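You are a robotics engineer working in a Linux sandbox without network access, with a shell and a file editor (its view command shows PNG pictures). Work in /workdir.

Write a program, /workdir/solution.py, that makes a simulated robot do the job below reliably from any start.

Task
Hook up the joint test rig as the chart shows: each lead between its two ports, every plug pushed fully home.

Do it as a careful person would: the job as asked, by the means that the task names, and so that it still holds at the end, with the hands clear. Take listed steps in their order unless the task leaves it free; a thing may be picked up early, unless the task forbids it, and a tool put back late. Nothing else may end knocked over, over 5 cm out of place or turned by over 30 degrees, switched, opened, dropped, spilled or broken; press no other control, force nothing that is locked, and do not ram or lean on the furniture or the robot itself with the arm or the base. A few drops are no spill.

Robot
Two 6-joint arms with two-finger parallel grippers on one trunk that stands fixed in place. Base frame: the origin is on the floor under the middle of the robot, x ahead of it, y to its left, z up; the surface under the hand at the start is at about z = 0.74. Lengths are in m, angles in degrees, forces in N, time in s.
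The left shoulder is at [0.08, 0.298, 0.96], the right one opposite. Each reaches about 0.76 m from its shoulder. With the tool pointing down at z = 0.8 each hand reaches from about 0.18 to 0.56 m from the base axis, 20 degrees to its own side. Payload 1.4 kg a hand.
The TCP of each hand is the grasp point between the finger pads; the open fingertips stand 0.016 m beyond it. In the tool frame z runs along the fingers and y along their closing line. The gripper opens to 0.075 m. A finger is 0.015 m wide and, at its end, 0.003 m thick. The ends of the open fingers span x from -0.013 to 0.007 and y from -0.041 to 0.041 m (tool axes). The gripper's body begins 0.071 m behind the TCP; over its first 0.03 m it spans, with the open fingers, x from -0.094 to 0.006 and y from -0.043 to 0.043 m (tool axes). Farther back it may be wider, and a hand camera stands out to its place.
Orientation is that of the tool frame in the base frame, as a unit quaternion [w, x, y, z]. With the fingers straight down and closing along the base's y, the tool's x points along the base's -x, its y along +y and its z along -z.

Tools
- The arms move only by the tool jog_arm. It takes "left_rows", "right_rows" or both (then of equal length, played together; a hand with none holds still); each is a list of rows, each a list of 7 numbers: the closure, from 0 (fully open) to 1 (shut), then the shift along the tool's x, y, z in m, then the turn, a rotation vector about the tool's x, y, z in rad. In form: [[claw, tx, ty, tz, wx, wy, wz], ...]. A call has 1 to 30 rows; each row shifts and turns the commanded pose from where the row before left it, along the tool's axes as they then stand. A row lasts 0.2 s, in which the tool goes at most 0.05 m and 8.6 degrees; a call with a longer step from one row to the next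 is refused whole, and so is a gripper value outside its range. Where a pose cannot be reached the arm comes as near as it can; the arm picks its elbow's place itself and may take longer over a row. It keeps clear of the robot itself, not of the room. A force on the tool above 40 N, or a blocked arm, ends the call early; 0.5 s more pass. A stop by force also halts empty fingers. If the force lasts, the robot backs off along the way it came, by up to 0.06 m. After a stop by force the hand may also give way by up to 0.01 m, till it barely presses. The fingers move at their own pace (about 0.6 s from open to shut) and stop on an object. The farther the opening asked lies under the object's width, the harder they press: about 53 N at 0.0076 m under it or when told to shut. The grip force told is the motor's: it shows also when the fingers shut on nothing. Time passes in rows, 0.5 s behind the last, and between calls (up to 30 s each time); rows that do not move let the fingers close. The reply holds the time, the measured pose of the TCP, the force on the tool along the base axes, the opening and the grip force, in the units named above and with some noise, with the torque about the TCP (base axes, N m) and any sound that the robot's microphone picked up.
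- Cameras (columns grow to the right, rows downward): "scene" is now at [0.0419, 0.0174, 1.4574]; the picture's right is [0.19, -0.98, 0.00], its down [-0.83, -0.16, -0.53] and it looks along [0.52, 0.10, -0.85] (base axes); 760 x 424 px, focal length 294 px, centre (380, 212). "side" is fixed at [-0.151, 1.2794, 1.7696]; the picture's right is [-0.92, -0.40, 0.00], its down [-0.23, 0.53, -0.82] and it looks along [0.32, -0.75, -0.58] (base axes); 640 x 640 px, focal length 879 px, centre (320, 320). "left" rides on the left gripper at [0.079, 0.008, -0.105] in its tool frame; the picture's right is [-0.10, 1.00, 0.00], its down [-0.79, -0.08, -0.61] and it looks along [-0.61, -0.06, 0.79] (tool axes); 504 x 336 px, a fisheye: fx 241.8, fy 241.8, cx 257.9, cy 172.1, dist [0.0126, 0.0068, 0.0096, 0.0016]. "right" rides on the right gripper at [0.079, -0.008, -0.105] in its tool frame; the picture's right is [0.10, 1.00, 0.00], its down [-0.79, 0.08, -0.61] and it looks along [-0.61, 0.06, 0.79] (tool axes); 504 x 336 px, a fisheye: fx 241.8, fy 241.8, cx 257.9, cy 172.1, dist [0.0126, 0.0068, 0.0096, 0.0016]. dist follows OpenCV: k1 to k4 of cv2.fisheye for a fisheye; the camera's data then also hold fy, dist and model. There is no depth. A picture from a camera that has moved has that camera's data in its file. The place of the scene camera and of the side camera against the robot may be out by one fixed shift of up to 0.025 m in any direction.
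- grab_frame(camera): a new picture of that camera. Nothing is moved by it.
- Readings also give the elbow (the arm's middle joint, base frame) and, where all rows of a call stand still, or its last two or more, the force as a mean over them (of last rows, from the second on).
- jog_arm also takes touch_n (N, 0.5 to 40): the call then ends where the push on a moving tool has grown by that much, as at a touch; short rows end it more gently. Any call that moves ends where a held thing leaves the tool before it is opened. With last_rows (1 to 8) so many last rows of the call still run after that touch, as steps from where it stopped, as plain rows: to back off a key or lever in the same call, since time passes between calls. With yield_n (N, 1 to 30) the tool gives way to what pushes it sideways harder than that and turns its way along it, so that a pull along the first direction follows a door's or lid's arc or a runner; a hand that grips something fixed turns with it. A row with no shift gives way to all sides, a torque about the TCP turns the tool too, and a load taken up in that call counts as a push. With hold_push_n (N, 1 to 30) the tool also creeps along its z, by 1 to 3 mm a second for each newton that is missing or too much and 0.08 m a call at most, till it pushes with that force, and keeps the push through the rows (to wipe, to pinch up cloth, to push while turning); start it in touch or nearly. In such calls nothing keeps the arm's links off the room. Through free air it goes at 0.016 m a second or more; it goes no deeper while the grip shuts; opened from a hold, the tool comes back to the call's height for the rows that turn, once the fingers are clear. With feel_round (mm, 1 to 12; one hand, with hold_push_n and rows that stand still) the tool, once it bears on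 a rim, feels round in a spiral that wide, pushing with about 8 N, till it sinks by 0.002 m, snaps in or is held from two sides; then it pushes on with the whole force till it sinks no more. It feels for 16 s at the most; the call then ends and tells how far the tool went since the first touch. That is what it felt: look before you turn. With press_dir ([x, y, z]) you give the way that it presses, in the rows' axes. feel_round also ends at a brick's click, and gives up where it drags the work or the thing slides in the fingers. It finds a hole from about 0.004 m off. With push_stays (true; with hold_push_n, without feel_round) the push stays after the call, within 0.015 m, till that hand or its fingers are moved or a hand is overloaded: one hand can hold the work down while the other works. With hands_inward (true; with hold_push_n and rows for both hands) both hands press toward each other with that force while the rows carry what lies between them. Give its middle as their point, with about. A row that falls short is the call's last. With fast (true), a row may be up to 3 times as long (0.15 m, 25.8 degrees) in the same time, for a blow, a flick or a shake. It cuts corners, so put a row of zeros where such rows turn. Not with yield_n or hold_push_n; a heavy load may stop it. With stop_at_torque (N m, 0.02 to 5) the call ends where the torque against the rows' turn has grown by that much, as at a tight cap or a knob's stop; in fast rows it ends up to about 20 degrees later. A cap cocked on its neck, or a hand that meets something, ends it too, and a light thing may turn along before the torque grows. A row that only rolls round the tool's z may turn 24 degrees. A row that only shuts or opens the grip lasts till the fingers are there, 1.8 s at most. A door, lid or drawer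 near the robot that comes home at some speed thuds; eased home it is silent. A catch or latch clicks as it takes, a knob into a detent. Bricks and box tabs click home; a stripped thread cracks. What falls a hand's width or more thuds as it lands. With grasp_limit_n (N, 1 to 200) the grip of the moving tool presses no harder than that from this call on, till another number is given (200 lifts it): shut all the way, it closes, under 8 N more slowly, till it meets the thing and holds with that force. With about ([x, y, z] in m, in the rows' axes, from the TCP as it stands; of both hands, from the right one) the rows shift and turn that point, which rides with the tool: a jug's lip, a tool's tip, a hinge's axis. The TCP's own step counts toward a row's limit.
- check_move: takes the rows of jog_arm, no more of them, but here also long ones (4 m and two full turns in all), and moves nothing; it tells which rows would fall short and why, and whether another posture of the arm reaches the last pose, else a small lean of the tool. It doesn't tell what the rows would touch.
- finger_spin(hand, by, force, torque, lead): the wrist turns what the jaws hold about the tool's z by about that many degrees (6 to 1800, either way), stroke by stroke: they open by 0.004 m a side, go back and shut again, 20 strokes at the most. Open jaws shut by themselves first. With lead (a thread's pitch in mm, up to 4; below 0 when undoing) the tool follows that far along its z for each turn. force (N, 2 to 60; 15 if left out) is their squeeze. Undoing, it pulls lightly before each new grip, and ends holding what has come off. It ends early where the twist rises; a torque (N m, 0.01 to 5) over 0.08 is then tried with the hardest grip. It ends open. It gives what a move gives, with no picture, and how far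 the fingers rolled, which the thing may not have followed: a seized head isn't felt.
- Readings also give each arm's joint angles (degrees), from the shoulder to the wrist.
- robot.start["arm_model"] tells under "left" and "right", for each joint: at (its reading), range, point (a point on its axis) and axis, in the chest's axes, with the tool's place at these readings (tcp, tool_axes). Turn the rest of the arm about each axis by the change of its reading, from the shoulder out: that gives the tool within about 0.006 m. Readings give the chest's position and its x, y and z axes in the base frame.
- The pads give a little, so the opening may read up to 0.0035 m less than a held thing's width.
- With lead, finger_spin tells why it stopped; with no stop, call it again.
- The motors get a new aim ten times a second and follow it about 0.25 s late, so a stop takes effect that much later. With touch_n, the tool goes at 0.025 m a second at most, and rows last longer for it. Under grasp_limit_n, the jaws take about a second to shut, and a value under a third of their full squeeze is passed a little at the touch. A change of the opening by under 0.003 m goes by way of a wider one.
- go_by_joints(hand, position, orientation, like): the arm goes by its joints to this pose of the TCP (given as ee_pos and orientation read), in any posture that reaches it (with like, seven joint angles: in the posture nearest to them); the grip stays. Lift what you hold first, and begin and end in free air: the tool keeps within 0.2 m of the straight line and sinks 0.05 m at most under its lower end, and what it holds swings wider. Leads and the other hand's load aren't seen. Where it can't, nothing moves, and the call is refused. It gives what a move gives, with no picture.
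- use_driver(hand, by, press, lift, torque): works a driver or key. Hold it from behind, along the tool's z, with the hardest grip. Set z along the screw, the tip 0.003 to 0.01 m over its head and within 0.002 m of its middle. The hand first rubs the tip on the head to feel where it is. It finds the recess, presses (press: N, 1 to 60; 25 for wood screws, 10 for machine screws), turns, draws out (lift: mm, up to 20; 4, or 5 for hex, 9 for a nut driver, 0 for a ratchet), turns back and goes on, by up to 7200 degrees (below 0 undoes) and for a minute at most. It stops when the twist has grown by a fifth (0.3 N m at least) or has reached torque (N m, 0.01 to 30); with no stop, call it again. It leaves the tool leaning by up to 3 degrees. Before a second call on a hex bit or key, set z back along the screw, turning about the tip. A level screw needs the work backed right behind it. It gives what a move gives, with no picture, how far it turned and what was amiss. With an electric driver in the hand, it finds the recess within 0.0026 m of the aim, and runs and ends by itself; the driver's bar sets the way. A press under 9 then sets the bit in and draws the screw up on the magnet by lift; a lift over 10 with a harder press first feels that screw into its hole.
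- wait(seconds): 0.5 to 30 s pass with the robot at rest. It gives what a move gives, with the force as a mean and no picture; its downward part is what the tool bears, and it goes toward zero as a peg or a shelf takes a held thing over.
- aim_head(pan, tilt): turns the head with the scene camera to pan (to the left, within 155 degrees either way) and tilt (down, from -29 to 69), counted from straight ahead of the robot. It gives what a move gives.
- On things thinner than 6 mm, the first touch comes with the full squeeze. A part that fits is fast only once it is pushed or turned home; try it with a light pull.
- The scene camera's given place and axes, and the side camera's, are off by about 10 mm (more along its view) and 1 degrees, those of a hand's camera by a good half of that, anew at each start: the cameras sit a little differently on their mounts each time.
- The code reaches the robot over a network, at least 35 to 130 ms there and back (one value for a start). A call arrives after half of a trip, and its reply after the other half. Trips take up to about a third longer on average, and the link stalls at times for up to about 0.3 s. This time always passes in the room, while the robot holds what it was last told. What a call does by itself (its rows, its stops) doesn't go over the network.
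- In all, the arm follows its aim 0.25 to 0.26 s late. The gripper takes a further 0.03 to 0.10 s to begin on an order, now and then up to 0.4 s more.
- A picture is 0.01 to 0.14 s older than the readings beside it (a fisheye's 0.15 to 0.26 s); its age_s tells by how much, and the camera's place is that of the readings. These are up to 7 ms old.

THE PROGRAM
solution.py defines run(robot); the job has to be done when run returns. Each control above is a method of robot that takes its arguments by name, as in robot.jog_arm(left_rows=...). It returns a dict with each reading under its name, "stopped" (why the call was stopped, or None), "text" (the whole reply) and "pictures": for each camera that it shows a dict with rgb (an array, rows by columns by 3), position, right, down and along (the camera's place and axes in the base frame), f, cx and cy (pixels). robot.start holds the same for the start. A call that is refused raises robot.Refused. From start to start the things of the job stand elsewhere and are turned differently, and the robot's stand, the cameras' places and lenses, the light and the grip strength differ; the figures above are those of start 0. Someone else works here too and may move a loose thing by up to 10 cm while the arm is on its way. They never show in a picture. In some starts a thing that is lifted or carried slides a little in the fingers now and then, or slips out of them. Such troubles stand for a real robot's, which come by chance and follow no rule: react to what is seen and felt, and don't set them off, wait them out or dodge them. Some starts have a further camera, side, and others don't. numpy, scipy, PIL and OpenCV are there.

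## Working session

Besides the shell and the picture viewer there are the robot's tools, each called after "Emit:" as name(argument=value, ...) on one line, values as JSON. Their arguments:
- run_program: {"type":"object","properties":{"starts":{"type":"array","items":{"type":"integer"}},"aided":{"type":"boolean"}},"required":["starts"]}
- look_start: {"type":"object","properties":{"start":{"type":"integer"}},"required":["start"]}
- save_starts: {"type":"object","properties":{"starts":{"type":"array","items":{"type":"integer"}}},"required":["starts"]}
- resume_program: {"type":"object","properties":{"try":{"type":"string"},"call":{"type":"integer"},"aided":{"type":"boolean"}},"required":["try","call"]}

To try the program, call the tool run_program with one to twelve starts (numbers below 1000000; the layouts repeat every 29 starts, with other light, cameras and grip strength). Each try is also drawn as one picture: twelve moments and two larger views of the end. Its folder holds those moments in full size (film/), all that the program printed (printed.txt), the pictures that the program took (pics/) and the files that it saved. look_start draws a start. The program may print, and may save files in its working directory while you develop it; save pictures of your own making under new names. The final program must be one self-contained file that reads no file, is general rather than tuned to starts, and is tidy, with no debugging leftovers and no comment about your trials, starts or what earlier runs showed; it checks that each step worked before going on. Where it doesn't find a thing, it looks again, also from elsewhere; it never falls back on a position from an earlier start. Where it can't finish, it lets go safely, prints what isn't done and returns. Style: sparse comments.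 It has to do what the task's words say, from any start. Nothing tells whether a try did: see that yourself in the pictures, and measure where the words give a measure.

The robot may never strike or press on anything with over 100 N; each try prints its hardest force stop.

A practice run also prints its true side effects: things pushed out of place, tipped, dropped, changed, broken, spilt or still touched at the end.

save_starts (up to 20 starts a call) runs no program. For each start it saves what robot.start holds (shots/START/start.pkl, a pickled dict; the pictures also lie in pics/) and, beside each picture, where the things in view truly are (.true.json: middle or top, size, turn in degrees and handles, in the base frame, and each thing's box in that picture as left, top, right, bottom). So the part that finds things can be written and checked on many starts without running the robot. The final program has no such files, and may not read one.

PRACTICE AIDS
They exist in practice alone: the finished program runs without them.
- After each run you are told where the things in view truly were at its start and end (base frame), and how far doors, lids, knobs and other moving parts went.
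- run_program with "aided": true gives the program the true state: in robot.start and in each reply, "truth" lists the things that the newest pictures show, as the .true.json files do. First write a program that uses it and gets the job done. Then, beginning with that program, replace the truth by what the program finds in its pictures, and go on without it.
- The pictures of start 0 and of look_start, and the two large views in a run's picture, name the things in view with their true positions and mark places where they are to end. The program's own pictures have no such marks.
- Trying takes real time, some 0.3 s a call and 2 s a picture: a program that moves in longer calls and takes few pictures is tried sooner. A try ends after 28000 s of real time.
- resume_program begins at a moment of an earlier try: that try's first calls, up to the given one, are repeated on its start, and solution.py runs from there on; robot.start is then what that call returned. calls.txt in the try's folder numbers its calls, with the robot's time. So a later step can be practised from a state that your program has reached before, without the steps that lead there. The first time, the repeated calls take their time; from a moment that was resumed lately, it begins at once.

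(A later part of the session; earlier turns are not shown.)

```bash
cd /workdir && cat src/d_plugs.py src/e_arm.py
```

```text
# ---------------------------------------------------------------- plugs and cables
# Plug frame: origin in the middle of the body's front face, x along the nose, z up.

BODY_LENGTH, HALF_WIDTH, NOSE_LENGTH, RELIEF_LENGTH = 31 * MM, 8.35 * MM, 12 * MM, 10 * MM
LEAD_COLOURS = {'orange': (190, 108, 26), 'green': (48, 110, 62), 'grey': (128, 132, 141),
                'yellow': (170, 146, 28), 'blue': (40, 100, 166)}
BODY = np.array([(x, a * (HALF_WIDTH - inset - cut_y), b * (HALF_WIDTH - inset - cut_z))
                 for x, inset in ((0, 1.3 * MM), (-MM, 0), (-28.3 * MM, 0), (-BODY_LENGTH, 2.2 * MM))
                 for a in (1, -1) for b in (1, -1) for cut_y, cut_z in ((0, 2.4 * MM), (2.4 * MM, 0))])
MAT_POINTS = np.array([(x, y, 0) for x in np.arange(-0.28, -0.01, 0.006) for y in np.arange(-0.28, 0.38, 0.006)])


def chroma(rgb):
    rgb = np.asarray(rgb, np.float32)
    return np.stack([rgb[..., 0] - rgb[..., 1], rgb[..., 2] - rgb[..., 1]], -1) / (rgb.sum(-1, keepdims=True) + 30)


def sort_colours(picture):
    """Gives the picture a map for each lead's colour and one for black, all judged against the mat."""
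    pixels = picture.project(apply(inverse(picture.camera), MAT_POINTS))
    seen = picture.sample(pixels)[picture.is_free(pixels)]
    mat = np.array(MAT_COLOUR, np.float32)
    if len(seen) > 30:
        likely = np.linalg.norm(chroma(seen) - chroma(mat), axis=1) < 0.07
        mat = np.median(seen[likely], axis=0) if likely.sum() > 20 else mat
    balanced = picture.rgb * (np.array(MAT_COLOUR, np.float32) / mat)
    tint = chroma(balanced) - chroma(MAT_COLOUR)
    bright = balanced.mean(2) / np.mean(MAT_COLOUR)
    picture.maps = {'black': np.clip((0.65 - balanced.max(2) / max(MAT_COLOUR)) / 0.25, 0, 1)}
    for colour, rgb in LEAD_COLOURS.items():
        way = chroma(rgb) - chroma(MAT_COLOUR)
        share = tint @ way / (way @ way)
        aside = np.linalg.norm(tint - share[..., None] * way, axis=2)
        if colour == 'grey':
            match = np.clip(3 - share, 0, 1) * np.clip(2 - aside / 0.03, 0, 1) * np.clip((bright - 0.45) / 0.2, 0, 1)
        else:
            match = np.clip(2 - aside / (0.02 + 0.06 * np.abs(share)), 0, 1)
        picture.maps[colour] = (np.clip(2 * share - 0.4, 0, 1) * match).astype(np.float32)


def plug_outline(eye, spacing=2 * MM):
    """Points and directions round the body's silhouette, seen from eye (in the plug's frame)."""
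    view = unit(BODY.mean(0) - eye)
    across = unit(np.cross(view, [0.3, 0.5, 0.8]))
    rays = BODY - eye
    flat = np.column_stack([rays @ across, rays @ np.cross(view, across)]) / (rays @ view)[:, None]
    corners = BODY[cv2.convexHull((1e3 * flat).astype(np.float32), clockwise=False, returnPoints=False)[:, 0]]
    sides = np.roll(corners, -1, axis=0) - corners
    lengths = np.linalg.norm(np.cross(sides, view), axis=1)
    ends = np.cumsum(lengths)
    along = np.arange(spacing / 2, ends[-1], spacing)
    index = np.searchsorted(ends, along)
    return corners[index] + sides[index] * (1 - (ends[index] - along) / lengths[index])[:, None], unit(sides[index])


def score_plug(picture, colour, plugs):
    """How much like a plug the picture is at each of several like poses (in the rig frame); about 1 at best."""
    views = inverse(picture.camera) @ plugs
    eye = inverse(views[0])[:3, 3]
    points, ways = plug_outline(eye, 3 * MM)
    outward = unit(np.cross(ways, points - eye))
    margin = max(1.5 * MM, 1.5 * np.linalg.norm(eye) / picture.focal[0])
    core = np.array([(x, 0, 3 * MM) for x in (-6 * MM, -12 * MM, -18 * MM, -24 * MM)])
    tail = np.array([(-BODY_LENGTH - x * MM, 0, 0) for x in (4, 6, 8)])
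    shown = (points[:, 0] < -2 * MM) | (np.abs(points[:, 1]) > 5 * MM) | (colour != 'grey')

    def mean_of(name, places):
        pixels = picture.project(places @ np.swapaxes(views[:, :3, :3], 1, 2) + views[:, None, :3, 3])
        free = picture.is_free(pixels)
        return (picture.sample(pixels, picture.maps[name]) * free).sum(1) / np.maximum(free.sum(1), 0.6 * len(places))

    inside = mean_of(colour, np.vstack([points - margin * outward, core, core]))
    outside = mean_of(colour, (points + margin * outward)[shown])
    return 0.75 * (inside - outside) + 0.25 * mean_of('black', tail) * np.minimum(2 * inside, 1)


def seek_plug(picture, colour, middle):
    """The best lying plug of this colour with its body near middle: (score, pose)."""
    def best_of(middle, yaws, shifts):
        found = []
        for yaw in yaws:
            plugs = np.tile(flat_pose(*middle[:2], HALF_WIDTH, yaw) @ pose((BODY_LENGTH / 2, 0, 0)), (len(shifts) ** 2, 1, 1))
            plugs[:, :2, 3] += list(itertools.product(shifts, repeat=2))
            scores = score_plug(picture, colour, plugs)
            found.append((scores.max(), plugs[np.argmax(scores)]))
        return max(found, key=lambda item: item[0])

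    _, plug = best_of(middle, np.arange(0, 360, 15) * DEG, np.array([0, -3, 3, -6, 6, -9, 9]) * MM)
    return best_of(body_middle(plug), yaw_of(plug) + np.arange(-12, 13, 3) * DEG, np.array([0, -1, 1, -2, 2, -3, 3]) * MM)


def body_middle(plug):
    return apply(plug, [-BODY_LENGTH / 2, 0, 0])


def table_grid(spacing):
    x, y = np.meshgrid(np.arange(-0.36, -0.005, spacing), np.arange(-0.42, 0.54, spacing), indexing='ij')
    return np.stack([x, y, np.full_like(x, HALF_WIDTH)], -1)


def find_plugs(picture, colour):
    """All lying plugs of a colour that the picture shows, as (score, pose), the best first."""
    grid = table_grid(2 * MM)
    pixels = picture.project(apply(inverse(picture.camera), grid))
    seen = picture.sample(pixels, picture.maps[colour]) * picture.is_free(pixels)
    blobs = cv2.GaussianBlur(seen, (0, 0), 3) - 0.7 * cv2.GaussianBlur(seen, (0, 0), 9)
    peaks = np.argwhere((blobs == cv2.dilate(blobs, np.ones((9, 9)))) & (blobs > 0.36))
    found = []
    for row, column in sorted(peaks, key=lambda peak: -blobs[tuple(peak)])[:8]:
        found.append(seek_plug(picture, colour, grid[row, column]))
    plugs = []
    for score, plug in sorted(found, key=lambda item: -item[0]):
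        if score > 0.6 and all(np.linalg.norm(body_middle(plug) - body_middle(p)) > 16 * MM for _, p in plugs):
            plugs.append((score, plug))
    return plugs


def plug_marks(picture, colour, view, reach):
    """Where the plug's colour ends, near the outline that it has at the pose view (in the camera's frame)."""
    eye = inverse(view)[:3, 3]
    points, ways = plug_outline(eye, 1.5 * MM)
    pixels, normals = picture.normals(apply(view, points), ways @ view[:3, :3].T)
    offsets = np.arange(-reach - 2, reach + 2.1, 0.5)
    line = pixels[:, None] + offsets[:, None] * normals[:, None]
    share = picture.sample(line, picture.maps[colour])
    fall = cv2.blur(share[:, :-6] - share[:, 6:], (3, 1))
    best = np.argmax(fall * np.exp(-0.5 * (offsets[3:-3] / (1.5 * reach)) ** 2), axis=1)
    strength = fall[np.arange(len(best)), best]
    pixels = pixels + offsets[3:-3][best, None] * normals
    offsets = np.arange(-2.5, 2.6, 0.5)
    line = pixels[:, None] + offsets[:, None] * normals[:, None]
    profile = picture.sample(line)
    change = profile[:, 0] - profile[:, -1]
    size = np.linalg.norm(change, axis=1)
    share = np.clip(np.einsum('nsc,nc->ns', profile - profile[:, -1:], change) / np.maximum(size, 1)[:, None] ** 2, 0, 1)
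    pixels = pixels + (0.5 * share.sum(1) - 2.75)[:, None] * normals
    keep = (strength > 0.4) & (size > 10) & picture.is_free(pixels)
    marks = Marks()
    marks.add(points[keep], pixels[keep], normals[keep], 0.6 + 15 / size[keep])
    return marks, len(points)


def fit_plug(picture, colour, view, spread, reaches=(4, 2.5, 1.5)):
    """Refines a plug's pose in the camera's frame; spread is how far it may shift and turn about its middle."""
    middle = pose((-BODY_LENGTH / 2, 0, 0))

    def model(step):
        return view @ middle @ small_pose(step) @ inverse(middle)

    x = np.zeros(6)
    for reach in reaches:
        marks, count = plug_marks(picture, colour, model(x), reach)
        x, _ = marks.solve(picture, model, x, np.diag(spread) ** 2, 1.2 * reach)
    return model(x), np.sum(np.abs(marks.errors(picture, model(x))) < 1) / count


# ---------------------------------------------------------------- an arm

JOINTS = [0, 1, 3, 4, 5, 6]
STIFFNESS = np.array([80.0, 80, 80, 10, 10, 10])
FRICTION_LAG = np.array([0.35, 1.2, 0.95, 0.8, 0.5, 0.5]) * DEG
DITHER = np.array([0.5, 1.2, -0.9, 0.9, 0.7, 0.7]) * DEG
FULL_OPENING = 75 * MM


def hand_axes(yaw, tilt):
    """Fingers down, then leaning forward by tilt, with forward turned by yaw."""
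    return rotation([0, 0, yaw]) @ rotation([0, -tilt, 0]) @ np.diag([-1.0, 1, -1])


class Chain:
    def __init__(self, start, side):
        model = start['arm_model'][side]
        chest = pose(start['chest position'], Rotation.from_matrix(np.transpose(start['chest axes'])).as_matrix())
        self.zero = np.radians(model['at'])[JOINTS]
        self.limits = np.radians(model['range'])[JOINTS]
        self.points = apply(chest, np.array(model['point'])[JOINTS])
        self.axes = unit(np.array(model['axis'])[JOINTS] @ chest[:3, :3].T)
        self.tool = chest @ pose(model['tcp'], Rotation.from_matrix(np.transpose(model['tool_axes'])).as_matrix())

    def forward(self, q):
        """The tool's pose and the Jacobian of its origin."""
        T, axes, points = np.eye(4), [], []
        turns = Rotation.from_rotvec(self.axes * (q - self.zero)[:, None]).as_matrix()
        for axis, point, turn in zip(self.axes, self.points, turns):
            axes.append(T[:3, :3] @ axis)
            points.append(apply(T, point))
            T = T @ pose(point - turn @ point, turn)
        T = T @ self.tool
        return T, np.vstack([np.cross(axes, T[:3, 3] - points).T, np.transpose(axes)])

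    def solve(self, goal, q):
        """Joint angles for a tool pose, near q, and by how much they miss it (m)."""
        for _ in range(40):
            T, J = self.forward(q)
            error = np.r_[goal[:3, 3] - T[:3, 3], rotation_vector(goal[:3, :3] @ T[:3, :3].T)]
            if np.abs(error).max() < 2e-6:
                break
            step = np.linalg.solve(J.T @ J + 1e-5 * np.eye(6), J.T @ error)
            q = np.clip(q + step * min(1, 0.3 / np.abs(step).max()), *self.limits.T)
        return q, np.linalg.norm(error * [1, 1, 1, 0.2, 0.2, 0.2])


def read_pose(reply, side):
    w, x, y, z = reply[side + '_orientation']
    return pose(reply[side + '_ee_pos'], Rotation.from_quat([x, y, z, w]).as_matrix())


class Trouble(Exception):
    """A step did not work; the caller tries again or gives up."""


class Tracker:
    """Kalman filter for the rig's place (x, y, z, yaw) and the joints' offsets, as one hand camera sees them."""

    def __init__(self, chain, rig):
        self.chain = chain
        self.state = np.r_[rig[:3, 3], yaw_of(rig), np.zeros(6)]
        self.covariance = np.diag([20 * MM, 20 * MM, 4 * MM, 2.5 * DEG] + [0.8 * DEG] * 3 + [3 * DEG] * 3) ** 2
        self.last = None
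        self.locked = False
        self.random = np.random.default_rng(0)

    def rig(self, state=None):
        return flat_pose(*(self.state if state is None else state)[:4])

    def tool(self, q, state=None):
        state = self.state if state is None else state
        return inverse(self.rig(state)) @ self.chain.forward(q + state[4:])[0]

    def joints(self, tool, near):
        q, miss = self.chain.solve(self.rig() @ tool, near + self.state[4:])
        return q - self.state[4:], miss

    def update(self, picture, q, mount, taken):
        """The camera's pose in the rig frame, and whether the picture confirmed it."""
        if self.last is not None:
            moved = np.linalg.norm(q - self.last)
            drift = np.array([0.15, 0.15, 0.15, 0.3, 0.3, 0.3]) * DEG * np.sqrt(0.05 + 4 * moved)
            self.covariance[4:, 4:] += np.diag(drift ** 2)
        self.last = q
        camera = self.tool(q) @ mount
        slope = np.column_stack([pose_step(inverse(camera) @ self.tool(q, self.state + step) @ mount) / 1e-5
                                 for step in 1e-5 * np.eye(10)])
        prior = slope @ self.covariance @ slope.T + np.diag([0.3 * MM] * 3 + [0.1 * DEG] * 3) ** 2
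        support, step, left = fit_rig(picture, camera, prior, np.zeros(6), taken)
        needed = 0.5 if self.locked else 0.7
        for _ in range(3 if self.locked else 6):
            if support > needed + 0.1:
                break
            start = search_rig(picture, camera, (4 if self.locked else 1) * prior, self.random)
            fit = fit_rig(picture, camera, prior, start, taken)
            if fit[0] > support + 0.02:
                support, step, left = fit
        if support < needed:
            return camera, 0
        gain = self.covariance @ slope.T @ np.linalg.inv(prior)
        self.state = self.state + gain @ step
        self.covariance = self.covariance - gain @ (prior - left) @ gain.T
        self.locked = True
        return camera @ small_pose(step), support


class Arm:
    """Moves one arm in the rig frame, allowing for its soft and sticky joints."""

    def __init__(self, robot, side):
        self.robot, self.side = robot, side
        self.sign = 1 if side == 'left' else -1
        self.chain = Chain(robot.start, side)
        self.tracker = None
        self.claw = 0.0
        self.bias = np.array([0, -0.2, -0.2, 0, 0, 0]) * DEG
        self.heard = ''
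        self.note(robot.start)
        picture = Picture(robot.start['pictures'][side])
        self.given_mount = inverse(self.reading) @ picture.given
        self.mount, _ = fit_mount(picture, self.given_mount, self.opening)
        self.command, self.aim = self.reading, self.q

    def note(self, reply):
        self.reply = reply
        self.reading = read_pose(reply, self.side)
        self.q = self.chain.solve(self.reading, np.radians(reply[self.side + '_joint angles'])[JOINTS])[0]
        self.opening = reply[self.side + '_gripper_width']
        self.heard += ''.join(line for line in reply['text'].splitlines() if line.startswith('heard'))

    def park(self):
        """Goes aside through free air; this also fixes the commanded pose."""
        goal = pose((0.28, 0.42 * self.sign, 1.0), hand_axes(0, 10 * DEG))
        x, y, z, w = Rotation.from_matrix(goal[:3, :3]).as_quat()
        self.note(self.robot.go_by_joints(hand=self.side, position=goal[:3, 3].tolist(), orientation=[w, x, y, z]))
        self.command, self.aim = goal, self.q

    def play(self, commands):
        """Sends joint commands, one to a row."""
        rows = []
        for q in commands:
            step = pose_step(inverse(self.command) @ self.chain.forward(q + self.bias)[0])
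            count = int(max(np.linalg.norm(step[:3]) / 0.048, np.linalg.norm(step[3:]) / (8.3 * DEG))) + 1
            first = self.command
            for k in range(1, count + 1):
                goal = first @ small_pose(step * k / count)
                rows.append([float(self.claw), *pose_step(inverse(self.command) @ goal).tolist()])
                self.command = goal
        for first in range(0, len(rows), 30):
            self.note(self.robot.jog_arm(**{self.side + '_rows': rows[first:first + 30]}))
            if self.reply['stopped']:
                self.command, self.aim = self.reading, self.q
                raise Trouble(self.reply['stopped'])

    def tool(self):
        return self.tracker.tool(self.q)

    def ease(self, tool):
        """How far (rad) the joints stay from their limits and from a stretched elbow at this pose."""
        x, y = apply(self.tracker.rig(), tool[:3, 3])[:2] - self.chain.points[0, :2]
        turn = np.arctan2(y, x)
        yaw = np.arctan2(-tool[0, 1], tool[1, 1])
        q, miss = self.tracker.joints(tool, np.array([turn, 0.5, 1.7, 0.5, 1.57, np.clip(turn - yaw, -1.8, 1.8)]))
        margins = np.r_[q - self.chain.limits[:, 0], self.chain.limits[:, 1] - q, q[2] - 45 * DEG]
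        return margins.min() if miss < MM else -1.0

    def path(self, goal, speed):
        """Joint angles along a straight line from the present aim."""
        first = self.tracker.tool(self.aim)
        turn = rotation_vector(first[:3, :3].T @ goal[:3, :3])
        shift = goal[:3, 3] - first[:3, 3]
        count = int(max(np.linalg.norm(shift) / (0.2 * speed), np.linalg.norm(turn) / (6 * DEG))) + 1
        path = [self.aim]
        for share in np.arange(1, count + 1) / count:
            q, miss = self.tracker.joints(pose(share * shift) @ first @ pose(axes=rotation(share * turn)), path[-1])
            path.append(q)
        if miss > 2 * MM:
            raise Trouble('out of reach')
        return path[1:]

    def move(self, *goals, speed=0.15):
        """Follows straight lines, each joint's command running ahead by its friction."""
        commands, here, before = [], self.q, self.aim
        try:
            for goal in goals:
                for q in self.path(goal, speed):
                    commands.append(q + FRICTION_LAG * np.clip((q - here) / (0.15 * DEG), -1, 1))
                    here = self.aim = q
        except Trouble:
            self.aim = before
            raise
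        self.play(commands + [commands[-1]] * 2 + [self.aim])

    def grip(self, opening):
        self.claw = 1 - opening / FULL_OPENING
        self.play([self.aim] * 4)

    def pressing(self, tool, force, point):
        """The command that holds the tool at this pose while it pushes with force at point (rig frame)."""
        self.aim, _ = self.tracker.joints(tool, self.aim)
        T, jacobian = self.chain.forward(self.aim + self.tracker.state[4:])
        axes = self.tracker.rig()[:3, :3]
        wrench = np.r_[axes @ force, axes @ np.cross(point - tool[:3, 3], force)]
        return self.aim + jacobian.T @ wrench / STIFFNESS

    def shake(self, commands, first=1.8, last=0.6):
        """Plays commands with a fading shake on top, which frees the joints from their friction."""
        sizes = np.linspace(first, last, len(commands))
        rows = [q + (-1) ** k * size * DITHER for k, (q, size) in enumerate(zip(commands, sizes))]
        self.play([row for row in rows for _ in range(2)] + [commands[-1]] * 2)

    def settle(self, goal):
        """Comes to rest at goal in free air, and learns from what is left over."""
        self.aim = self.path(goal, 1)[-1]
        self.shake([self.aim] * 12)
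        self.bias += 0.6 * np.clip(self.aim - self.q, -DEG, DEG)

    def look(self, taken):
        picture = Picture(self.robot.grab_frame(camera=self.side)['pictures'][self.side])
        whole = picture.free
        picture.free = whole & 1 - cv2.dilate(gripper_mask(picture, self.mount, self.opening), np.ones((5, 5), np.uint8))
        self.q = self.chain.solve(picture.given @ inverse(self.given_mount), self.q)[0]
        picture.camera, picture.support = self.tracker.update(picture, self.q, self.mount, taken)
        sort_colours(picture)
        picture.free = whole & 1 - gripper_mask(picture, self.mount, self.opening + 2 * MM)
        return picture
```

```bash
cd /workdir && cat src/f_job.py dev_head.py mk.sh lib.py show.py
```

```text
# ---------------------------------------------------------------- the job

GRIP = pose((-22 * MM, 0, 10 * MM), hand_axes(0, 35 * DEG))
PICK_OPENING = 32 * MM
CARRY_HEIGHT = 75 * MM
PUSH_WAY = np.array([1, 0, -0.2])


def raised(T, height):
    return pose((0, 0, height)) @ T


def levelled(plug):
    return flat_pose(*body_middle(plug), yaw_of(plug)) @ pose((BODY_LENGTH / 2, 0, 0))


class Job:
    def __init__(self, robot):
        self.robot = robot
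        self.arms = [Arm(robot, 'left'), Arm(robot, 'right')]
        self.seated = set()
        self.failures = []

    def locate_rig(self):
        for arm in self.arms:
            arm.park()
        self.robot.aim_head(pan=0, tilt=55)
        picture = Picture(self.robot.grab_frame(camera='scene')['pictures']['scene'])
        rig = find_rig(picture)
        camera = inverse(rig) @ picture.given
        self.head = camera @ small_pose(fit_rig(picture, camera, np.diag([8 * MM] * 3 + [DEG] * 3) ** 2)[0])
        for arm in self.arms:
            arm.tracker = Tracker(arm.chain, rig)

    def survey(self):
        picture = Picture(self.robot.grab_frame(camera='scene')['pictures']['scene'])
        picture.camera = self.head
        sort_colours(picture)
        loose = []
        for colour, ports in CHART.items():
            count = len(set(ports) - self.seated)
            if count:
                found = [plug for _, plug in find_plugs(picture, colour) if not self.is_seated(picture, colour, plug)]
                loose += [(colour, plug) for plug in found[:count]]
        return picture, loose

    def is_seated(self, picture, colour, plug):
        def direction(T):
            return unit(body_middle(T) - picture.camera[:3, 3])
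        distance = np.linalg.norm(body_middle(plug) - picture.camera[:3, 3])
        return any(np.linalg.norm(direction(plug) - direction(pose(port_point(port)))) * distance < 14 * MM
                   for port in self.seated & set(CHART[colour]))

    def sight(self, arm, colour, plug, far):
        picture = arm.look(self.seated)
        score, near = seek_plug(picture, colour, body_middle(plug))
        if score < 0.6 and far:
            found = [p for _, p in find_plugs(picture, colour) if not self.is_seated(picture, colour, p)]
            raise Trouble('the plug is not where it was')
        if score < 0.45:
            raise Trouble('the plug is not where it was')
        spread = [5 * MM, 5 * MM, 1.5 * MM, 4 * DEG, 4 * DEG, 10 * DEG]
        view, share = fit_plug(picture, colour, inverse(picture.camera) @ near, spread)
        note('sight', picture, colour, view, score=score, share=share, tool=inverse(picture.camera @ view) @ arm.tool() @ inverse(GRIP))
        return picture.camera @ view

    def fetch(self, arm, colour, plug):
        arm.claw = 1 - PICK_OPENING / FULL_OPENING
        arm.move(raised(plug @ GRIP, 0.13), raised(plug @ GRIP, 0.06))
        plug = self.sight(arm, colour, plug, True)
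        arm.move(raised(levelled(plug) @ GRIP, 22 * MM), speed=0.08)
        plug = self.sight(arm, colour, plug, False)
        for attempt in range(3):
            arm.move(levelled(plug) @ GRIP, speed=0.04)
            plug = self.sight(arm, colour, plug, False)
            error = (inverse(levelled(plug)) @ arm.tool() @ inverse(GRIP))[:3, 3]
            if np.all(np.abs(error) < np.array([3, 4, 2]) * MM):
                break
        place = inverse(arm.tool()) @ plug
        arm.aim = arm.q
        arm.grip(0)
        if not 14.5 * MM < arm.opening < 17.5 * MM:
            raise Trouble(f'the fingers shut to {arm.opening / MM:.1f} mm')
        offset = pose_step(GRIP @ place)
        held = inverse(GRIP) @ small_pose(offset * [1, 0, 1, 0, 1, 0])
        return self.measure_grip(arm, colour, held, 'shut')[0]

    def measure_grip(self, arm, colour, held, tag):
        picture = arm.look(self.seated)
        spread = [1.5 * MM, 0.5 * MM, 1.5 * MM, DEG, 2 * DEG, DEG]
        view, share = fit_plug(picture, colour, inverse(arm.mount) @ held, spread)
        note(tag, picture, colour, view, share=share, held=GRIP @ arm.mount @ view, plug=picture.camera @ inverse(arm.mount) @ held)
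        return arm.mount @ view, picture.camera @ inverse(arm.mount) @ held

    def carry(self, arm, held, port):
        plug = arm.tool() @ held
        lifted = raised(plug, CARRY_HEIGHT - plug[2, 3])
        lifted[0, 3] = min(lifted[0, 3], -45 * MM)
        front = pose(port_point(port) - (45 * MM, 0, 0))
        above = pose((-60 * MM, PORTS[port], CARRY_HEIGHT))
        arm.move(*[p @ inverse(held) for p in (raised(plug, 25 * MM), lifted, above, front)], speed=0.08)

    def plug_in(self, arm, colour, held, port):
        def command(depth, force):
            plug = pose(port_point(port) + aside + (depth, 0, 0))
            return arm.pressing(plug @ inverse(held), force * PUSH_WAY, apply(plug, [6 * MM, 0, 0]))

        def where(tag):
            return self.measure_grip(arm, colour, held, tag)[1][:3, 3] - port_point(port)

        aside = np.zeros(3)
        where('front')
        for attempt in range(5):
            ready = pose(port_point(port) + aside - (20 * MM, 0, 0)) @ inverse(held)
            arm.move(ready, speed=0.04)
            arm.settle(ready)
            where('ready')
            arm.shake([command(depth, 0) for depth in np.r_[np.linspace(-17, -8, 8), [-8] * 4] * MM], 1.6, 0.8)
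            error = where('touch')
            if np.linalg.norm(error[1:] - aside[1:]) < 2 * MM:
                arm.shake([command(-4 * MM, force) for force in (2, 3, 4, 5, 6, 7)], 1.2, 0.8)
                if where('in')[0] > -8 * MM:
                    break
                arm.play([command(-12 * MM, force) for force in (4, 2, 0)])
        else:
            raise Trouble('the plug does not enter')
        arm.heard = ''
        for most in (17, 21, 26):
            try:
                arm.play([command(0, force) for force in np.r_[np.linspace(8, most, 5), [most] * 5, np.linspace(most, 0, 7)]])
            except Trouble as trouble:
                print(trouble)
            print('  push', most, arm.heard)
            if 'snap' in arm.heard:
                break
        arm.play([command(0, force) for force in (-2, -4, -5, -5, -5, -5)])
        depth = where('pull')[0]
        arm.play([command(0, force) for force in (-2, 0)])
        if depth < -3 * MM:
            raise Trouble('the plug is not home')
        self.seated.add(port)

    def let_go(self, arm):
        arm.aim = arm.q
        if arm.claw > 0.7:
            arm.grip(27 * MM)
        tool = arm.tool()
        arm.move(pose((-8 * MM, 0, 30 * MM)) @ tool, pose((-30 * MM, 0, 0.17 - tool[2, 3])) @ tool)
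        arm.park()

    def choose(self, picture, loose):
        best = (np.inf, None)
        for colour, plug in loose:
            free = sorted(set(CHART[colour]) - self.seated, key=PORTS.get)
            partners = [p for c, p in loose if c == colour and p is not plug]
            cost = 0
            port = free[0]
            if len(free) == 2 and partners:
                port = free[int(plug[1, 3] > partners[0][1, 3])]
                cost += 10 * max(0, abs(PORTS[port] - partners[0][1, 3]) - 0.2) + 10 * max(0, (PORTS[port] - plug[1, 3]) * np.sign(partners[0][1, 3] - plug[1, 3]) - 0.04) + 0.5
            for c, p in loose:
                x, y = body_middle(p)[:2]
                if p is not plug and abs(y - PORTS[port]) < 0.04:
                    cost += 3 if x > -0.09 else 1
            cost += 3 * sum(c == colour and np.linalg.norm(p[:3, 3] - plug[:3, 3]) < 0.03 for c, p in self.failures)
            for arm in self.arms:
                ease = min(arm.ease(plug @ GRIP), arm.ease(raised(plug @ GRIP, 0.07)), arm.ease(pose(port_point(port)) @ GRIP))
                total = cost + 0.5 * max(0, 1 - ease / (40 * DEG))
                if ease > 0 and total < best[0]:
                    best = (total, (arm, colour, plug, port))
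        return best[1]

    def work(self):
        self.locate_rig()
        while len(self.seated) < len(PORTS) and len(self.failures) < 4:
            picture, loose = self.survey()
            note('survey', picture, loose=loose)
            step = self.choose(picture, loose)
            if step is None:
                break
            arm, colour, plug, port = step
            print(arm.side, colour, port)
            try:
                held = self.fetch(arm, colour, plug)
                self.carry(arm, held, port)
                self.plug_in(arm, colour, held, port)
            except Trouble as trouble:
                print('TROUBLE', trouble)
                self.failures.append((colour, plug))
            self.let_go(arm)
        note('survey', self.survey()[0], loose=[])
        print('seated', len(self.seated), 'missing', set(PORTS) - self.seated)


def run(robot):
    Job(robot).work()


import pickle, time, builtins
np.set_printoptions(suppress=True, linewidth=200, precision=2)
LOG = []; TXT = open('log.txt', 'w'); CUR = {}
def print(*a):
    builtins.print(*a, file=TXT, flush=True)
    if str(a[0]).startswith(('TROUBLE', 'seated', 'Not', 'All')): builtins.print(*a)
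class Rec:
    def __init__(s, robot): s.robot = robot; s.start = robot.start; s.Refused = robot.Refused; s.calls = 0
    def __getattr__(s, k):
        def call(**kw):
            s.calls += 1; r = getattr(s.robot, k)(**kw)
            if k == 'grab_frame': s.last = r; s.cam = kw['camera']
            else:
                s.clock = r.get('clock')
                for l in r['text'].split('\n'):
                    if l.startswith('heard') and 'snap' not in l: print('   ', l)
            return r
        return call
def fmt(T):
    if isinstance(T, np.ndarray) and T.shape == (4, 4):
        return '[' + ' '.join(f'{v:.1f}' for v in np.r_[T[:3, 3] * 1e3, Rotation.from_matrix(T[:3, :3]).as_euler('xyz') / DEG]) + ']'
    if isinstance(T, list): return ''
    return f'{T:.2f}' if isinstance(T, (float, np.floating)) else str(T)
def note(tag, picture, colour=None, view=None, **kw):
    rec = CUR['rec']; job = CUR['job']; data = dict(rec.last['pictures'][rec.cam]); data['rgb'] = cv2.imencode('.png', data['rgb'])[1]
    e = dict(tag=tag, side=rec.cam, data=data, truth=rec.last.get('truth'), camera=picture.camera, support=getattr(picture, 'support', 0), seated=set(job.seated), colour=colour, view=view, call=rec.calls, **kw)
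    for a in job.arms:
        if a.side == rec.cam: e.update(q=a.q, aim=a.aim, mount=a.mount, state=a.tracker.state.copy(), opening=a.opening, bias=a.bias.copy(), force=a.reply[a.side + '_ft_force'])
    print(f"  {len(LOG)} c{rec.calls} t{rec.clock:.0f} {tag} s{e['support']:.2f}", ' '.join(f'{k} {fmt(v)}' for k, v in kw.items()))
    LOG.append(e)
_init = Job.__init__
def init(self, robot): CUR['job'] = self; _init(self, robot)
Job.__init__ = init
_run = run
def run(robot):
    CUR['rec'] = Rec(robot)
    try: _run(CUR['rec'])
    finally: pickle.dump(LOG, open('log.pkl', 'wb'))
cd /workdir; cat src/*.py dev_head.py $1 > solution.py; python -m py_compile solution.py; date
import glob, pickle, json, sys, time
exec(''.join(open(f).read() for f in sorted(glob.glob('/workdir/src/*.py'))))
from mont import mont
np.set_printoptions(suppress=True, linewidth=200, precision=2)
def start(i): return pickle.load(open(f'/workdir/shots/{i}/start.pkl','rb'))
def truth(i):
    th={}
    for f in glob.glob(f'/workdir/shots/{i}/pics/*.true.json'):
        for t in json.load(open(f))['things']: th[(t['name'],tuple(t['centre']))]=t
    return list(th.values())
def canvas(pic,s=2): return cv2.resize(pic.raw[...,::-1],None,fx=s,fy=s,interpolation=cv2.INTER_CUBIC)
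def dots(im,px,c,s=2,r=1):
    for p in np.atleast_2d(px):
        if np.all(np.abs(p)<3000): cv2.circle(im,tuple(np.round(((p+.5)*s-.5)*16).astype(int).tolist()),r*16,c,-1,cv2.LINE_AA,4)
def draw_rig(im,pic,cam,s=2,taken=()):
    m=rig_marks(pic,cam,taken,2); T=inverse(cam)
    dots(im,pic.project(apply(T,rig_outline(pic,cam)[0])),(255,0,255),s)
    e=np.abs(m.errors(pic,T)); dots(im,m.pixels[e<1.2],(0,255,0),s); dots(im,m.pixels[e>=1.2],(0,0,255),s)
    dots(im,pic.project(apply(T,np.array([port_point(n) for n in PORTS]))),(255,255,0),s)
def load_pic(path):
    d=json.load(open(path[:-4]+'.json')); d={k:(np.array(v) if isinstance(v,list) else v) for k,v in d.items()}
    d['rgb']=cv2.imread(path)[...,::-1].copy(); return d
def views007(starts=(0,5,6,9,16,28)):
    for i in starts:
        log=pickle.load(open(f'/workdir/runs/007_start{i}/log.pkl','rb'))
        for k,s in enumerate(log['shots']):
            side=s[0]; pic=Picture(s[1]['pictures'][side]); op=s[2][side+'_gripper_width']
            pic.free &= 1-cv2.dilate(gripper_mask(pic,s[5],op),np.ones((5,5),np.uint8))
            pic.camera,pic.support,pic.truth,pic.rec=pose((0,0,.0032))@s[6],s[7],s[1]['truth'],s
            yield i,k,pic
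def draw_plug(im,pic,plug,s=2,c=(255,0,255),cam=None):
    T=inverse(pic.camera if cam is None else cam)@plug; p,w=plug_outline(inverse(T)[:3,3])
    dots(im,pic.project(apply(T,p)),c,s); dots(im,pic.project(apply(T,[[0,0,0],[.006,0,0],[.012,0,0]])),(0,255,255),s)
from lib import *
def logof(run): return pickle.load(open(glob.glob(f'/workdir/runs/{run.split("_")[0]}_start{run.split("_")[1]}/log.pkl')[0],'rb'))
def load(e):
    d=dict(e['data']); d['rgb']=cv2.imdecode(d['rgb'],1); pic=Picture(d); pic.camera=e['camera']; pic.support=e['support']
    if 'mount' in e: 
        whole=pic.free; pic.free=whole&1-cv2.dilate(gripper_mask(pic,e['mount'],e['opening']),np.ones((5,5),np.uint8)); sort_colours(pic); pic.rigfree=pic.free; pic.free=whole&1-gripper_mask(pic,e['mount'],e['opening']+2*MM)
    else: sort_colours(pic)
    return pic
def tile(e,k,s,marks=True):
    pic=load(e)
    if e['side']=='scene':
        s=s or 1.75; im=canvas(pic,s)
        if marks:
          for c,p in e.get('loose',[]): dots(im,pic.project(apply(inverse(pic.camera),apply(p,[[.008,0,0],[.016,0,0]]))),(255,0,255),s,2)
        u=(pic.project(apply(inverse(pic.camera),[-.13,.02,0]))*s).astype(int); im=im[max(0,u[1]-int(80*s)):u[1]+int(88*s),max(0,u[0]-int(165*s)):u[0]+int(165*s)].copy()
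    else:
        s=s or 3; im=canvas(pic,s)
        if e['view'] is not None and marks:
            draw_plug(im,pic,pic.camera@e['view'],s); m,_=plug_marks(pic,e['colour'],e['view'],1.5); dots(im,m.pixels,(0,255,0),s)
        dots(im,pic.project(apply(inverse(pic.camera),np.array([port_point(n) for n in PORTS]))),(255,255,0),s,2)
        if s>1.6:
            u=(pic.project(apply(inverse(e['mount']),[0,0,.012]))*s).astype(int); im=im[max(0,u[1]-180):u[1]+140,u[0]-160:u[0]+160].copy()
        im=im[::-1,::-1].copy()
    cv2.putText(im,f"{k} {e['tag']}",(2,15),0,.55,(255,255,0)); return im
if __name__=='__main__':
    ims=[]; s=float(sys.argv[-1]) if sys.argv[-1][0].isdigit() and '_' not in sys.argv[-1] else None; args=sys.argv[1:-1] if s else sys.argv[1:]
    for run,sel in zip(args[::2],args[1::2]):
        L=logof(run); idx=[k for k,e in enumerate(L) if e['tag']==sel] if sel.isalpha() else eval(sel)
        ims+=[tile(L[k],k,s) for k in idx]
    mont(ims,max(1,1750//ims[0].shape[1]),'v/a.png')
```

```bash
cd /workdir && ls runs | tail -20; ls runs/012_start0; cat runs/012_start0/log.txt | head -120; python show.py 012_0 survey 012_5 survey
```

```text
003_start3
004_start3
005_start3
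006_start3
007_start0
007_start16
007_start28
007_start5
007_start6
007_start9
008_start5
009_start5
010_start5
011_start5
011_start6
011_start9
012_start0
012_start5
calls.txt
film
film.png
log.pkl
log.txt
pics
printed.txt
solution.py
  0 c5 t5 survey s0.00 loose 
left orange MOTOR
  1 c7 t12 sight s0.80 score 0.92 share 0.92 tool [3.8 26.0 46.2 5.1 3.6 5.2]
  2 c9 t15 sight s0.80 score 0.85 share 0.91 tool [0.5 4.9 20.8 -1.4 2.1 -0.7]
  3 c11 t17 sight s0.76 score 0.85 share 0.87 tool [-1.0 2.0 0.8 -0.4 0.5 0.7]
  4 c13 t19 shut s0.77 share 0.51 held [-0.1 0.2 -0.6 -0.2 -0.6 0.4] plug [-148.5 74.8 8.7 0.3 -0.2 10.2]
  5 c15 t26 front s0.97 share 0.47 held [-0.7 0.0 -0.3 0.0 -0.7 0.5] plug [-46.9 257.6 39.0 -1.0 1.2 1.0]
  6 c18 t34 ready s0.97 share 0.40 held [-0.9 0.0 -0.3 0.1 -0.3 0.4] plug [-21.4 264.6 35.4 -0.0 0.5 0.1]
  7 c20 t41 touch s0.99 share 0.53 held [-0.6 0.0 -0.5 -0.0 -0.4 0.3] plug [-10.3 264.7 39.6 0.0 0.1 -0.1]
  8 c23 t49 ready s0.98 share 0.45 held [-0.5 0.0 -0.5 -0.0 -0.0 0.5] plug [-20.1 264.7 37.1 -0.1 0.1 -0.1]
  9 c25 t55 touch s0.97 share 0.45 held [-0.8 -0.0 -0.3 0.1 -0.4 0.2] plug [-10.5 265.8 39.2 -0.0 0.1 0.0]
  10 c28 t63 ready s0.97 share 0.47 held [-0.5 -0.0 -0.5 -0.1 -0.2 0.4] plug [-21.5 263.5 37.6 -0.0 0.0 -0.3]
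  11 c30 t69 touch s0.98 share 0.49 held [-0.7 0.0 -0.4 0.0 -0.4 0.2] plug [-10.1 266.4 37.1 0.0 0.3 0.3]
  12 c32 t73 in s0.97 share 0.51 held [-0.7 0.0 -0.4 0.0 -0.4 0.3] plug [-6.5 264.9 36.1 0.1 0.5 0.0]
  push 17 
  push 21 heard: snap
  13 c36 t84 pull s0.92 share 0.51 held [-0.9 -0.1 -0.1 -0.1 -0.8 0.0] plug [1.2 265.6 36.1 0.2 -0.6 0.0]
  14 c41 t90 survey s0.00 loose 
left yellow X4
  15 c43 t98 sight s0.85 score 0.88 share 0.92 tool [1.2 3.6 54.2 -2.6 2.9 -2.2]
  16 c45 t101 sight s0.90 score 0.83 share 0.89 tool [3.5 2.3 25.0 1.0 -0.5 1.0]
  17 c47 t103 sight s0.94 score 0.79 share 0.91 tool [1.4 1.3 6.3 0.6 -0.1 0.3]
  18 c49 t105 sight s0.94 score 0.81 share 0.91 tool [7.4 -0.8 9.3 0.4 -0.5 -0.2]
  19 c51 t107 sight s0.90 score 0.75 share 0.74 tool [-2.6 2.5 2.6 7.6 1.3 3.5]
  20 c53 t109 shut s0.95 share 0.53 held [1.6 -0.2 -1.4 -0.4 -0.7 -0.2] plug [-40.3 -258.3 9.0 0.3 -1.3 -31.3]
  21 c55 t115 front s0.86 share 0.60 held [0.5 -0.3 -0.6 -0.1 -0.7 -0.2] plug [-45.0 -50.1 42.0 -0.8 -0.4 -0.3]
  22 c58 t124 ready s0.85 share 0.64 held [0.0 -0.3 -0.6 0.1 -0.2 -0.5] plug [-21.5 -43.4 35.6 -0.0 0.2 0.0]
  23 c60 t130 touch s0.86 share 0.59 held [0.1 -0.3 -0.4 -0.1 -2.0 -0.4] plug [-9.5 -45.7 42.8 -0.1 -0.1 -0.2]
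  24 c63 t138 ready s0.87 share 0.60 held [-0.0 -0.2 -0.4 -0.2 -1.7 -0.3] plug [-19.2 -43.4 38.9 0.1 -0.0 0.0]
  25 c65 t144 touch s0.85 share 0.59 held [0.1 -0.3 -0.4 -0.1 -1.9 -0.4] plug [-9.5 -47.2 42.3 -0.3 -0.2 -0.3]
  26 c68 t152 ready s0.87 share 0.62 held [0.1 -0.3 -0.6 0.1 -0.4 -0.4] plug [-20.9 -42.5 35.7 0.2 0.2 0.0]
  27 c70 t158 touch s0.86 share 0.58 held [0.1 -0.3 -0.4 -0.0 -1.8 -0.5] plug [-9.5 -43.6 41.2 -0.1 -0.1 -0.1]
  28 c73 t166 ready s0.85 share 0.62 held [0.0 -0.3 -0.6 0.0 -0.5 -0.5] plug [-20.2 -43.8 36.2 0.1 0.1 0.0]
  29 c75 t172 touch s0.86 share 0.58 held [0.1 -0.2 -0.4 -0.1 -1.8 -0.4] plug [-9.5 -47.1 42.7 -0.5 -0.6 -0.2]
  30 c78 t180 ready s0.86 share 0.64 held [0.1 -0.3 -0.7 0.1 -0.3 -0.5] plug [-20.3 -43.3 35.8 0.1 -0.0 0.2]
  31 c80 t187 touch s0.86 share 0.62 held [0.1 -0.3 -0.4 -0.1 -1.8 -0.5] plug [-9.5 -45.6 42.7 -0.2 0.0 -0.2]
TROUBLE the plug does not enter
  32 c84 t192 survey s0.00 loose 
right yellow STOP
  33 c86 t198 sight s0.00 score 0.76 share 0.90 tool [-12.6 5.5 57.1 -1.8 -1.7 3.3]
  34 c88 t201 sight s0.70 score 0.80 share 0.84 tool [-10.9 -0.2 24.9 3.2 2.9 0.8]
  35 c90 t204 sight s0.50 score 0.67 share 0.71 tool [1.8 -2.1 -1.1 -1.1 -0.5 -1.7]
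  36 c92 t206 shut s0.54 share 0.52 held [-2.5 0.1 1.2 -0.1 0.6 -0.5] plug [-95.0 -325.3 11.7 -0.7 0.2 -60.1]
  37 c94 t212 front s0.84 share 0.40 held [-3.2 0.1 2.1 -0.2 -1.1 -0.2] plug [-40.2 -185.0 37.6 -0.5 -1.6 2.7]
  38 c97 t220 ready s0.80 share 0.38 held [-3.2 -0.0 2.0 -0.3 -1.3 -0.1] plug [-20.3 -179.2 33.8 -0.0 0.2 0.1]
  39 c99 t227 touch s0.81 share 0.15 held [-2.3 0.0 1.9 -0.2 0.3 -0.2] plug [-11.4 -177.4 38.6 0.2 0.4 0.5]
  40 c102 t235 ready s0.81 share 0.19 held [-4.1 0.1 0.6 -0.2 -1.4 -0.1] plug [-19.4 -181.5 37.6 0.0 0.0 -0.3]
  41 c104 t241 touch s0.79 share 0.15 held [-2.3 0.0 2.1 -0.2 0.3 -0.3] plug [-11.4 -177.5 38.7 0.2 0.1 0.6]
  42 c107 t250 ready s0.80 share 0.34 held [-3.3 0.1 2.2 -0.3 -1.5 -0.1] plug [-20.3 -181.1 34.1 -0.2 0.2 -0.0]
  43 c109 t256 touch s0.80 share 0.15 held [-2.4 0.1 1.8 -0.2 0.4 -0.3] plug [-11.5 -177.8 40.0 0.0 0.2 0.5]
  44 c112 t264 ready s0.82 share 0.19 held [-3.4 0.0 1.7 -0.2 -1.5 -0.1] plug [-19.9 -181.0 36.9 -0.1 -0.0 -0.1]
  45 c114 t270 touch s0.80 share 0.17 held [-2.2 0.0 2.4 -0.2 0.2 -0.2] plug [-11.5 -177.5 38.1 0.3 0.6 0.4]
  46 c117 t278 ready s0.81 share 0.25 held [-3.2 0.0 1.8 -0.3 -0.8 -0.2] plug [-20.5 -179.9 35.2 0.2 -0.0 -0.2]
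  47 c119 t284 touch s0.81 share 0.15 held [-2.5 0.1 1.8 -0.2 0.4 -0.1] plug [-11.5 -177.5 40.3 0.1 0.3 0.4]
TROUBLE the plug does not enter
  48 c123 t290 survey s0.00 loose 
right yellow STOP
  49 c125 t297 sight s0.81 score 0.66 share 0.63 tool [-1.5 -7.8 57.6 1.8 2.3 -1.7]
  50 c127 t300 sight s0.81 score 0.64 share 0.59 tool [2.3 -3.9 23.3 1.2 0.6 0.1]
  51 c129 t302 sight s0.83 score 0.53 share 0.23 tool [-23.3 -22.1 3.3 -1.4 -0.0 -87.8]
  52 c131 t307 sight s0.00 score 0.93 share 0.89 tool [-11.1 5.5 2.4 5.0 -0.4 54.2]
  53 c133 t311 sight s0.82 score 0.66 share 0.72 tool [-4.5 3.0 -2.0 1.8 0.9 19.0]
  54 c135 t313 shut s0.86 share 0.51 held [3.8 -0.1 2.2 0.0 -1.6 -0.2] plug [-19.1 -154.2 10.6 0.3 -1.4 28.8]
  55 c137 t318 front s0.84 share 0.49 held [3.7 0.3 2.8 0.0 -3.0 0.5] plug [-47.6 -176.1 38.0 0.1 0.6 1.0]
  56 c140 t326 ready s0.84 share 0.31 held [3.3 0.2 2.6 0.2 -3.3 0.6] plug [-18.7 -182.0 36.4 -0.1 0.2 -0.4]
  57 c142 t333 touch s0.83 share 0.26 held [4.3 0.2 2.6 0.2 -2.1 0.5] plug [-12.0 -176.1 38.4 0.0 0.5 0.5]
  58 c145 t340 ready s0.85 share 0.32 held [3.5 0.3 2.0 -0.1 -2.0 0.6] plug [-18.4 -180.5 36.2 -0.0 0.0 -0.3]
  59 c147 t347 touch s0.82 share 0.26 held [4.3 0.2 2.9 0.3 -2.1 0.5] plug [-11.5 -178.7 38.3 -0.1 0.4 0.2]
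  60 c150 t355 ready s0.84 share 0.34 held [3.4 0.3 2.1 0.0 -2.0 0.5] plug [-19.3 -180.2 36.5 0.0 0.0 -0.3]
  61 c152 t361 touch s0.82 share 0.28 held [4.4 0.3 2.9 0.3 -2.2 0.6] plug [-11.8 -177.8 38.0 -0.0 0.4 0.4]
  62 c155 t369 ready s0.85 share 0.47 held [3.7 0.3 2.1 0.1 -2.1 0.6] plug [-20.9 -181.4 35.3 -0.2 0.2 -0.2]
  63 c157 t375 touch s0.82 share 0.30 held [4.3 0.2 2.9 0.3 -2.2 0.6] plug [-10.7 -180.5 37.8 -0.0 0.5 0.0]
  64 c159 t379 in s0.81 share 0.28 held [4.3 0.2 2.9 0.3 -2.2 0.5] plug [-6.5 -180.5 37.7 0.1 0.6 0.4]
  push 17 heard: snap
  65 c162 t386 pull s0.83 share 0.25 held [4.0 0.3 2.5 0.2 -1.9 0.5] plug [-0.4 -180.4 37.6 0.5 -0.3 -0.1]
  66 c167 t392 survey s0.00 loose 
left yellow X4
  67 c169 t399 sight s0.89 score 0.91 share 0.93 tool [-1.4 -0.6 62.6 0.3 1.2 1.6]
  68 c171 t402 sight s0.86 score 0.78 share 0.91 tool [-0.9 -0.3 26.4 0.7 1.3 0.0]
  69 c173 t405 sight s0.83 score 0.77 share 0.91 tool [-0.6 -0.6 4.9 0.2 0.1 0.2]
  70 c175 t407 sight s0.82 score 0.79 share 0.91 tool [-0.1 -1.4 5.3 -0.7 -0.0 -0.0]
  71 c177 t409 sight s0.82 score 0.79 share 0.93 tool [2.8 -4.1 7.9 -1.0 -0.0 0.4]
  72 c179 t411 shut s0.85 share 0.78 held [-3.2 -0.3 -7.2 1.0 1.1 -1.2] plug [-28.3 -38.7 10.3 -0.7 -0.7 16.2]
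  73 c181 t415 front s0.84 share 0.79 held [-3.9 -0.4 -7.0 1.6 1.8 -1.6] plug [-46.0 -45.0 41.2 -0.1 -0.2 0.1]
  74 c184 t424 ready s0.86 share 0.79 held [-4.4 -0.4 -6.8 1.6 1.3 -1.6] plug [-19.3 -42.9 39.8 -0.1 0.1 0.3]
  75 c186 t430 touch s0.86 share 0.80 held [-4.3 -0.4 -6.8 1.8 0.7 -1.6] plug [-11.2 -48.8 40.2 -0.4 -0.1 -0.6]
  76 c189 t438 ready s0.84 share 0.83 held [-3.9 -0.4 -7.0 1.8 1.6 -1.4] plug [-21.7 -42.7 35.2 0.1 0.0 0.0]
  77 c191 t444 touch s0.85 share 0.80 held [-4.3 -0.4 -6.8 1.9 0.7 -1.5] plug [-11.3 -47.3 41.3 -0.5 -0.1 -0.3]
  78 c194 t452 ready s0.85 share 0.81 held [-4.2 -0.4 -6.9 1.8 1.6 -1.4] plug [-20.4 -43.3 34.9 0.1 0.2 0.1]
  79 c196 t459 touch s0.86 share 0.76 held [-4.5 -0.4 -6.7 2.0 0.7 -1.6] plug [-11.3 -46.0 42.2 -0.3 -0.0 -0.3]
  80 c199 t466 ready s0.86 share 0.79 held [-4.6 -0.4 -6.7 1.8 1.4 -1.4] plug [-20.3 -43.5 39.3 0.0 -0.2 0.1]
  81 c201 t473 touch s0.85 share 0.80 held [-4.5 -0.4 -6.7 1.8 0.8 -1.3] plug [-11.3 -46.3 40.6 -0.2 0.4 -0.3]
  82 c204 t481 ready s0.85 share 0.79 held [-4.5 -0.4 -6.8 1.5 1.9 -1.4] plug [-21.0 -40.9 35.2 0.2 0.3 0.2]
  83 c206 t487 touch s0.85 share 0.78 held [-4.5 -0.4 -6.7 1.7 1.0 -1.3] plug [-11.3 -46.5 41.1 -0.1 0.2 -0.3]
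TROUBLE the plug does not enter
  84 c210 t493 survey s0.00 loose 
left grey BRAKE
  85 c212 t498 sight s0.92 score 0.93 share 0.77 tool [-3.7 5.2 62.9 -2.0 1.1 -0.3]
  86 c214 t501 sight s0.84 score 0.82 share 0.84 tool [-1.1 -0.3 22.3 0.7 -0.0 0.2]
  87 c216 t504 sight s0.84 score 0.82 share 0.80 tool [-2.7 -0.7 3.0 -2.2 0.6 -2.5]
  88 c218 t506 sight s0.88 score 0.82 share 0.79 tool [2.6 3.6 2.6 0.2 0.3 2.1]
  89 c220 t508 sight s0.87 score 0.80 share 0.81 tool [2.5 0.6 2.9 0.2 -0.6 0.1]
  90 c222 t511 shut s0.85 share 0.47 held [-3.6 0.1 -1.9 -0.1 0.9 0.3] plug [-151.6 292.6 9.8 -0.1 0.2 12.2]
  91 c224 t516 front s0.80 share 0.28 held [-1.9 -0.2 -2.5 0.6 0.9 -1.0] plug [-47.9 180.4 39.2 0.5 0.6 0.1]
  92 c227 t525 ready s0.82 share 0.06 held [-3.5 0.6 -2.2 -0.2 1.0 0.6] plug [-18.4 175.2 39.9 0.2 -0.0 -0.2]
  93 c229 t531 touch s0.85 share 0.11 held [-3.6 0.2 -3.0 -0.1 1.0 0.7] plug [-9.7 175.0 40.7 0.2 -0.1 0.0]
  94 c232 t539 ready s0.82 share 0.17 held [-4.0 -0.1 -4.3 0.4 1.8 -0.3] plug [-21.5 175.1 37.0 0.2 0.3 0.0]
TROUBLE stopped in row 5 (left hand): the held thing left the tool; the commanded pose is now the measured one
  95 c237 t546 survey s0.00 loose 
seated 2 missing {'X2', 'X3', 'BRAKE', 'X4', 'SUPPLY', 'ENCODER', 'X1', 'X5'}
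```

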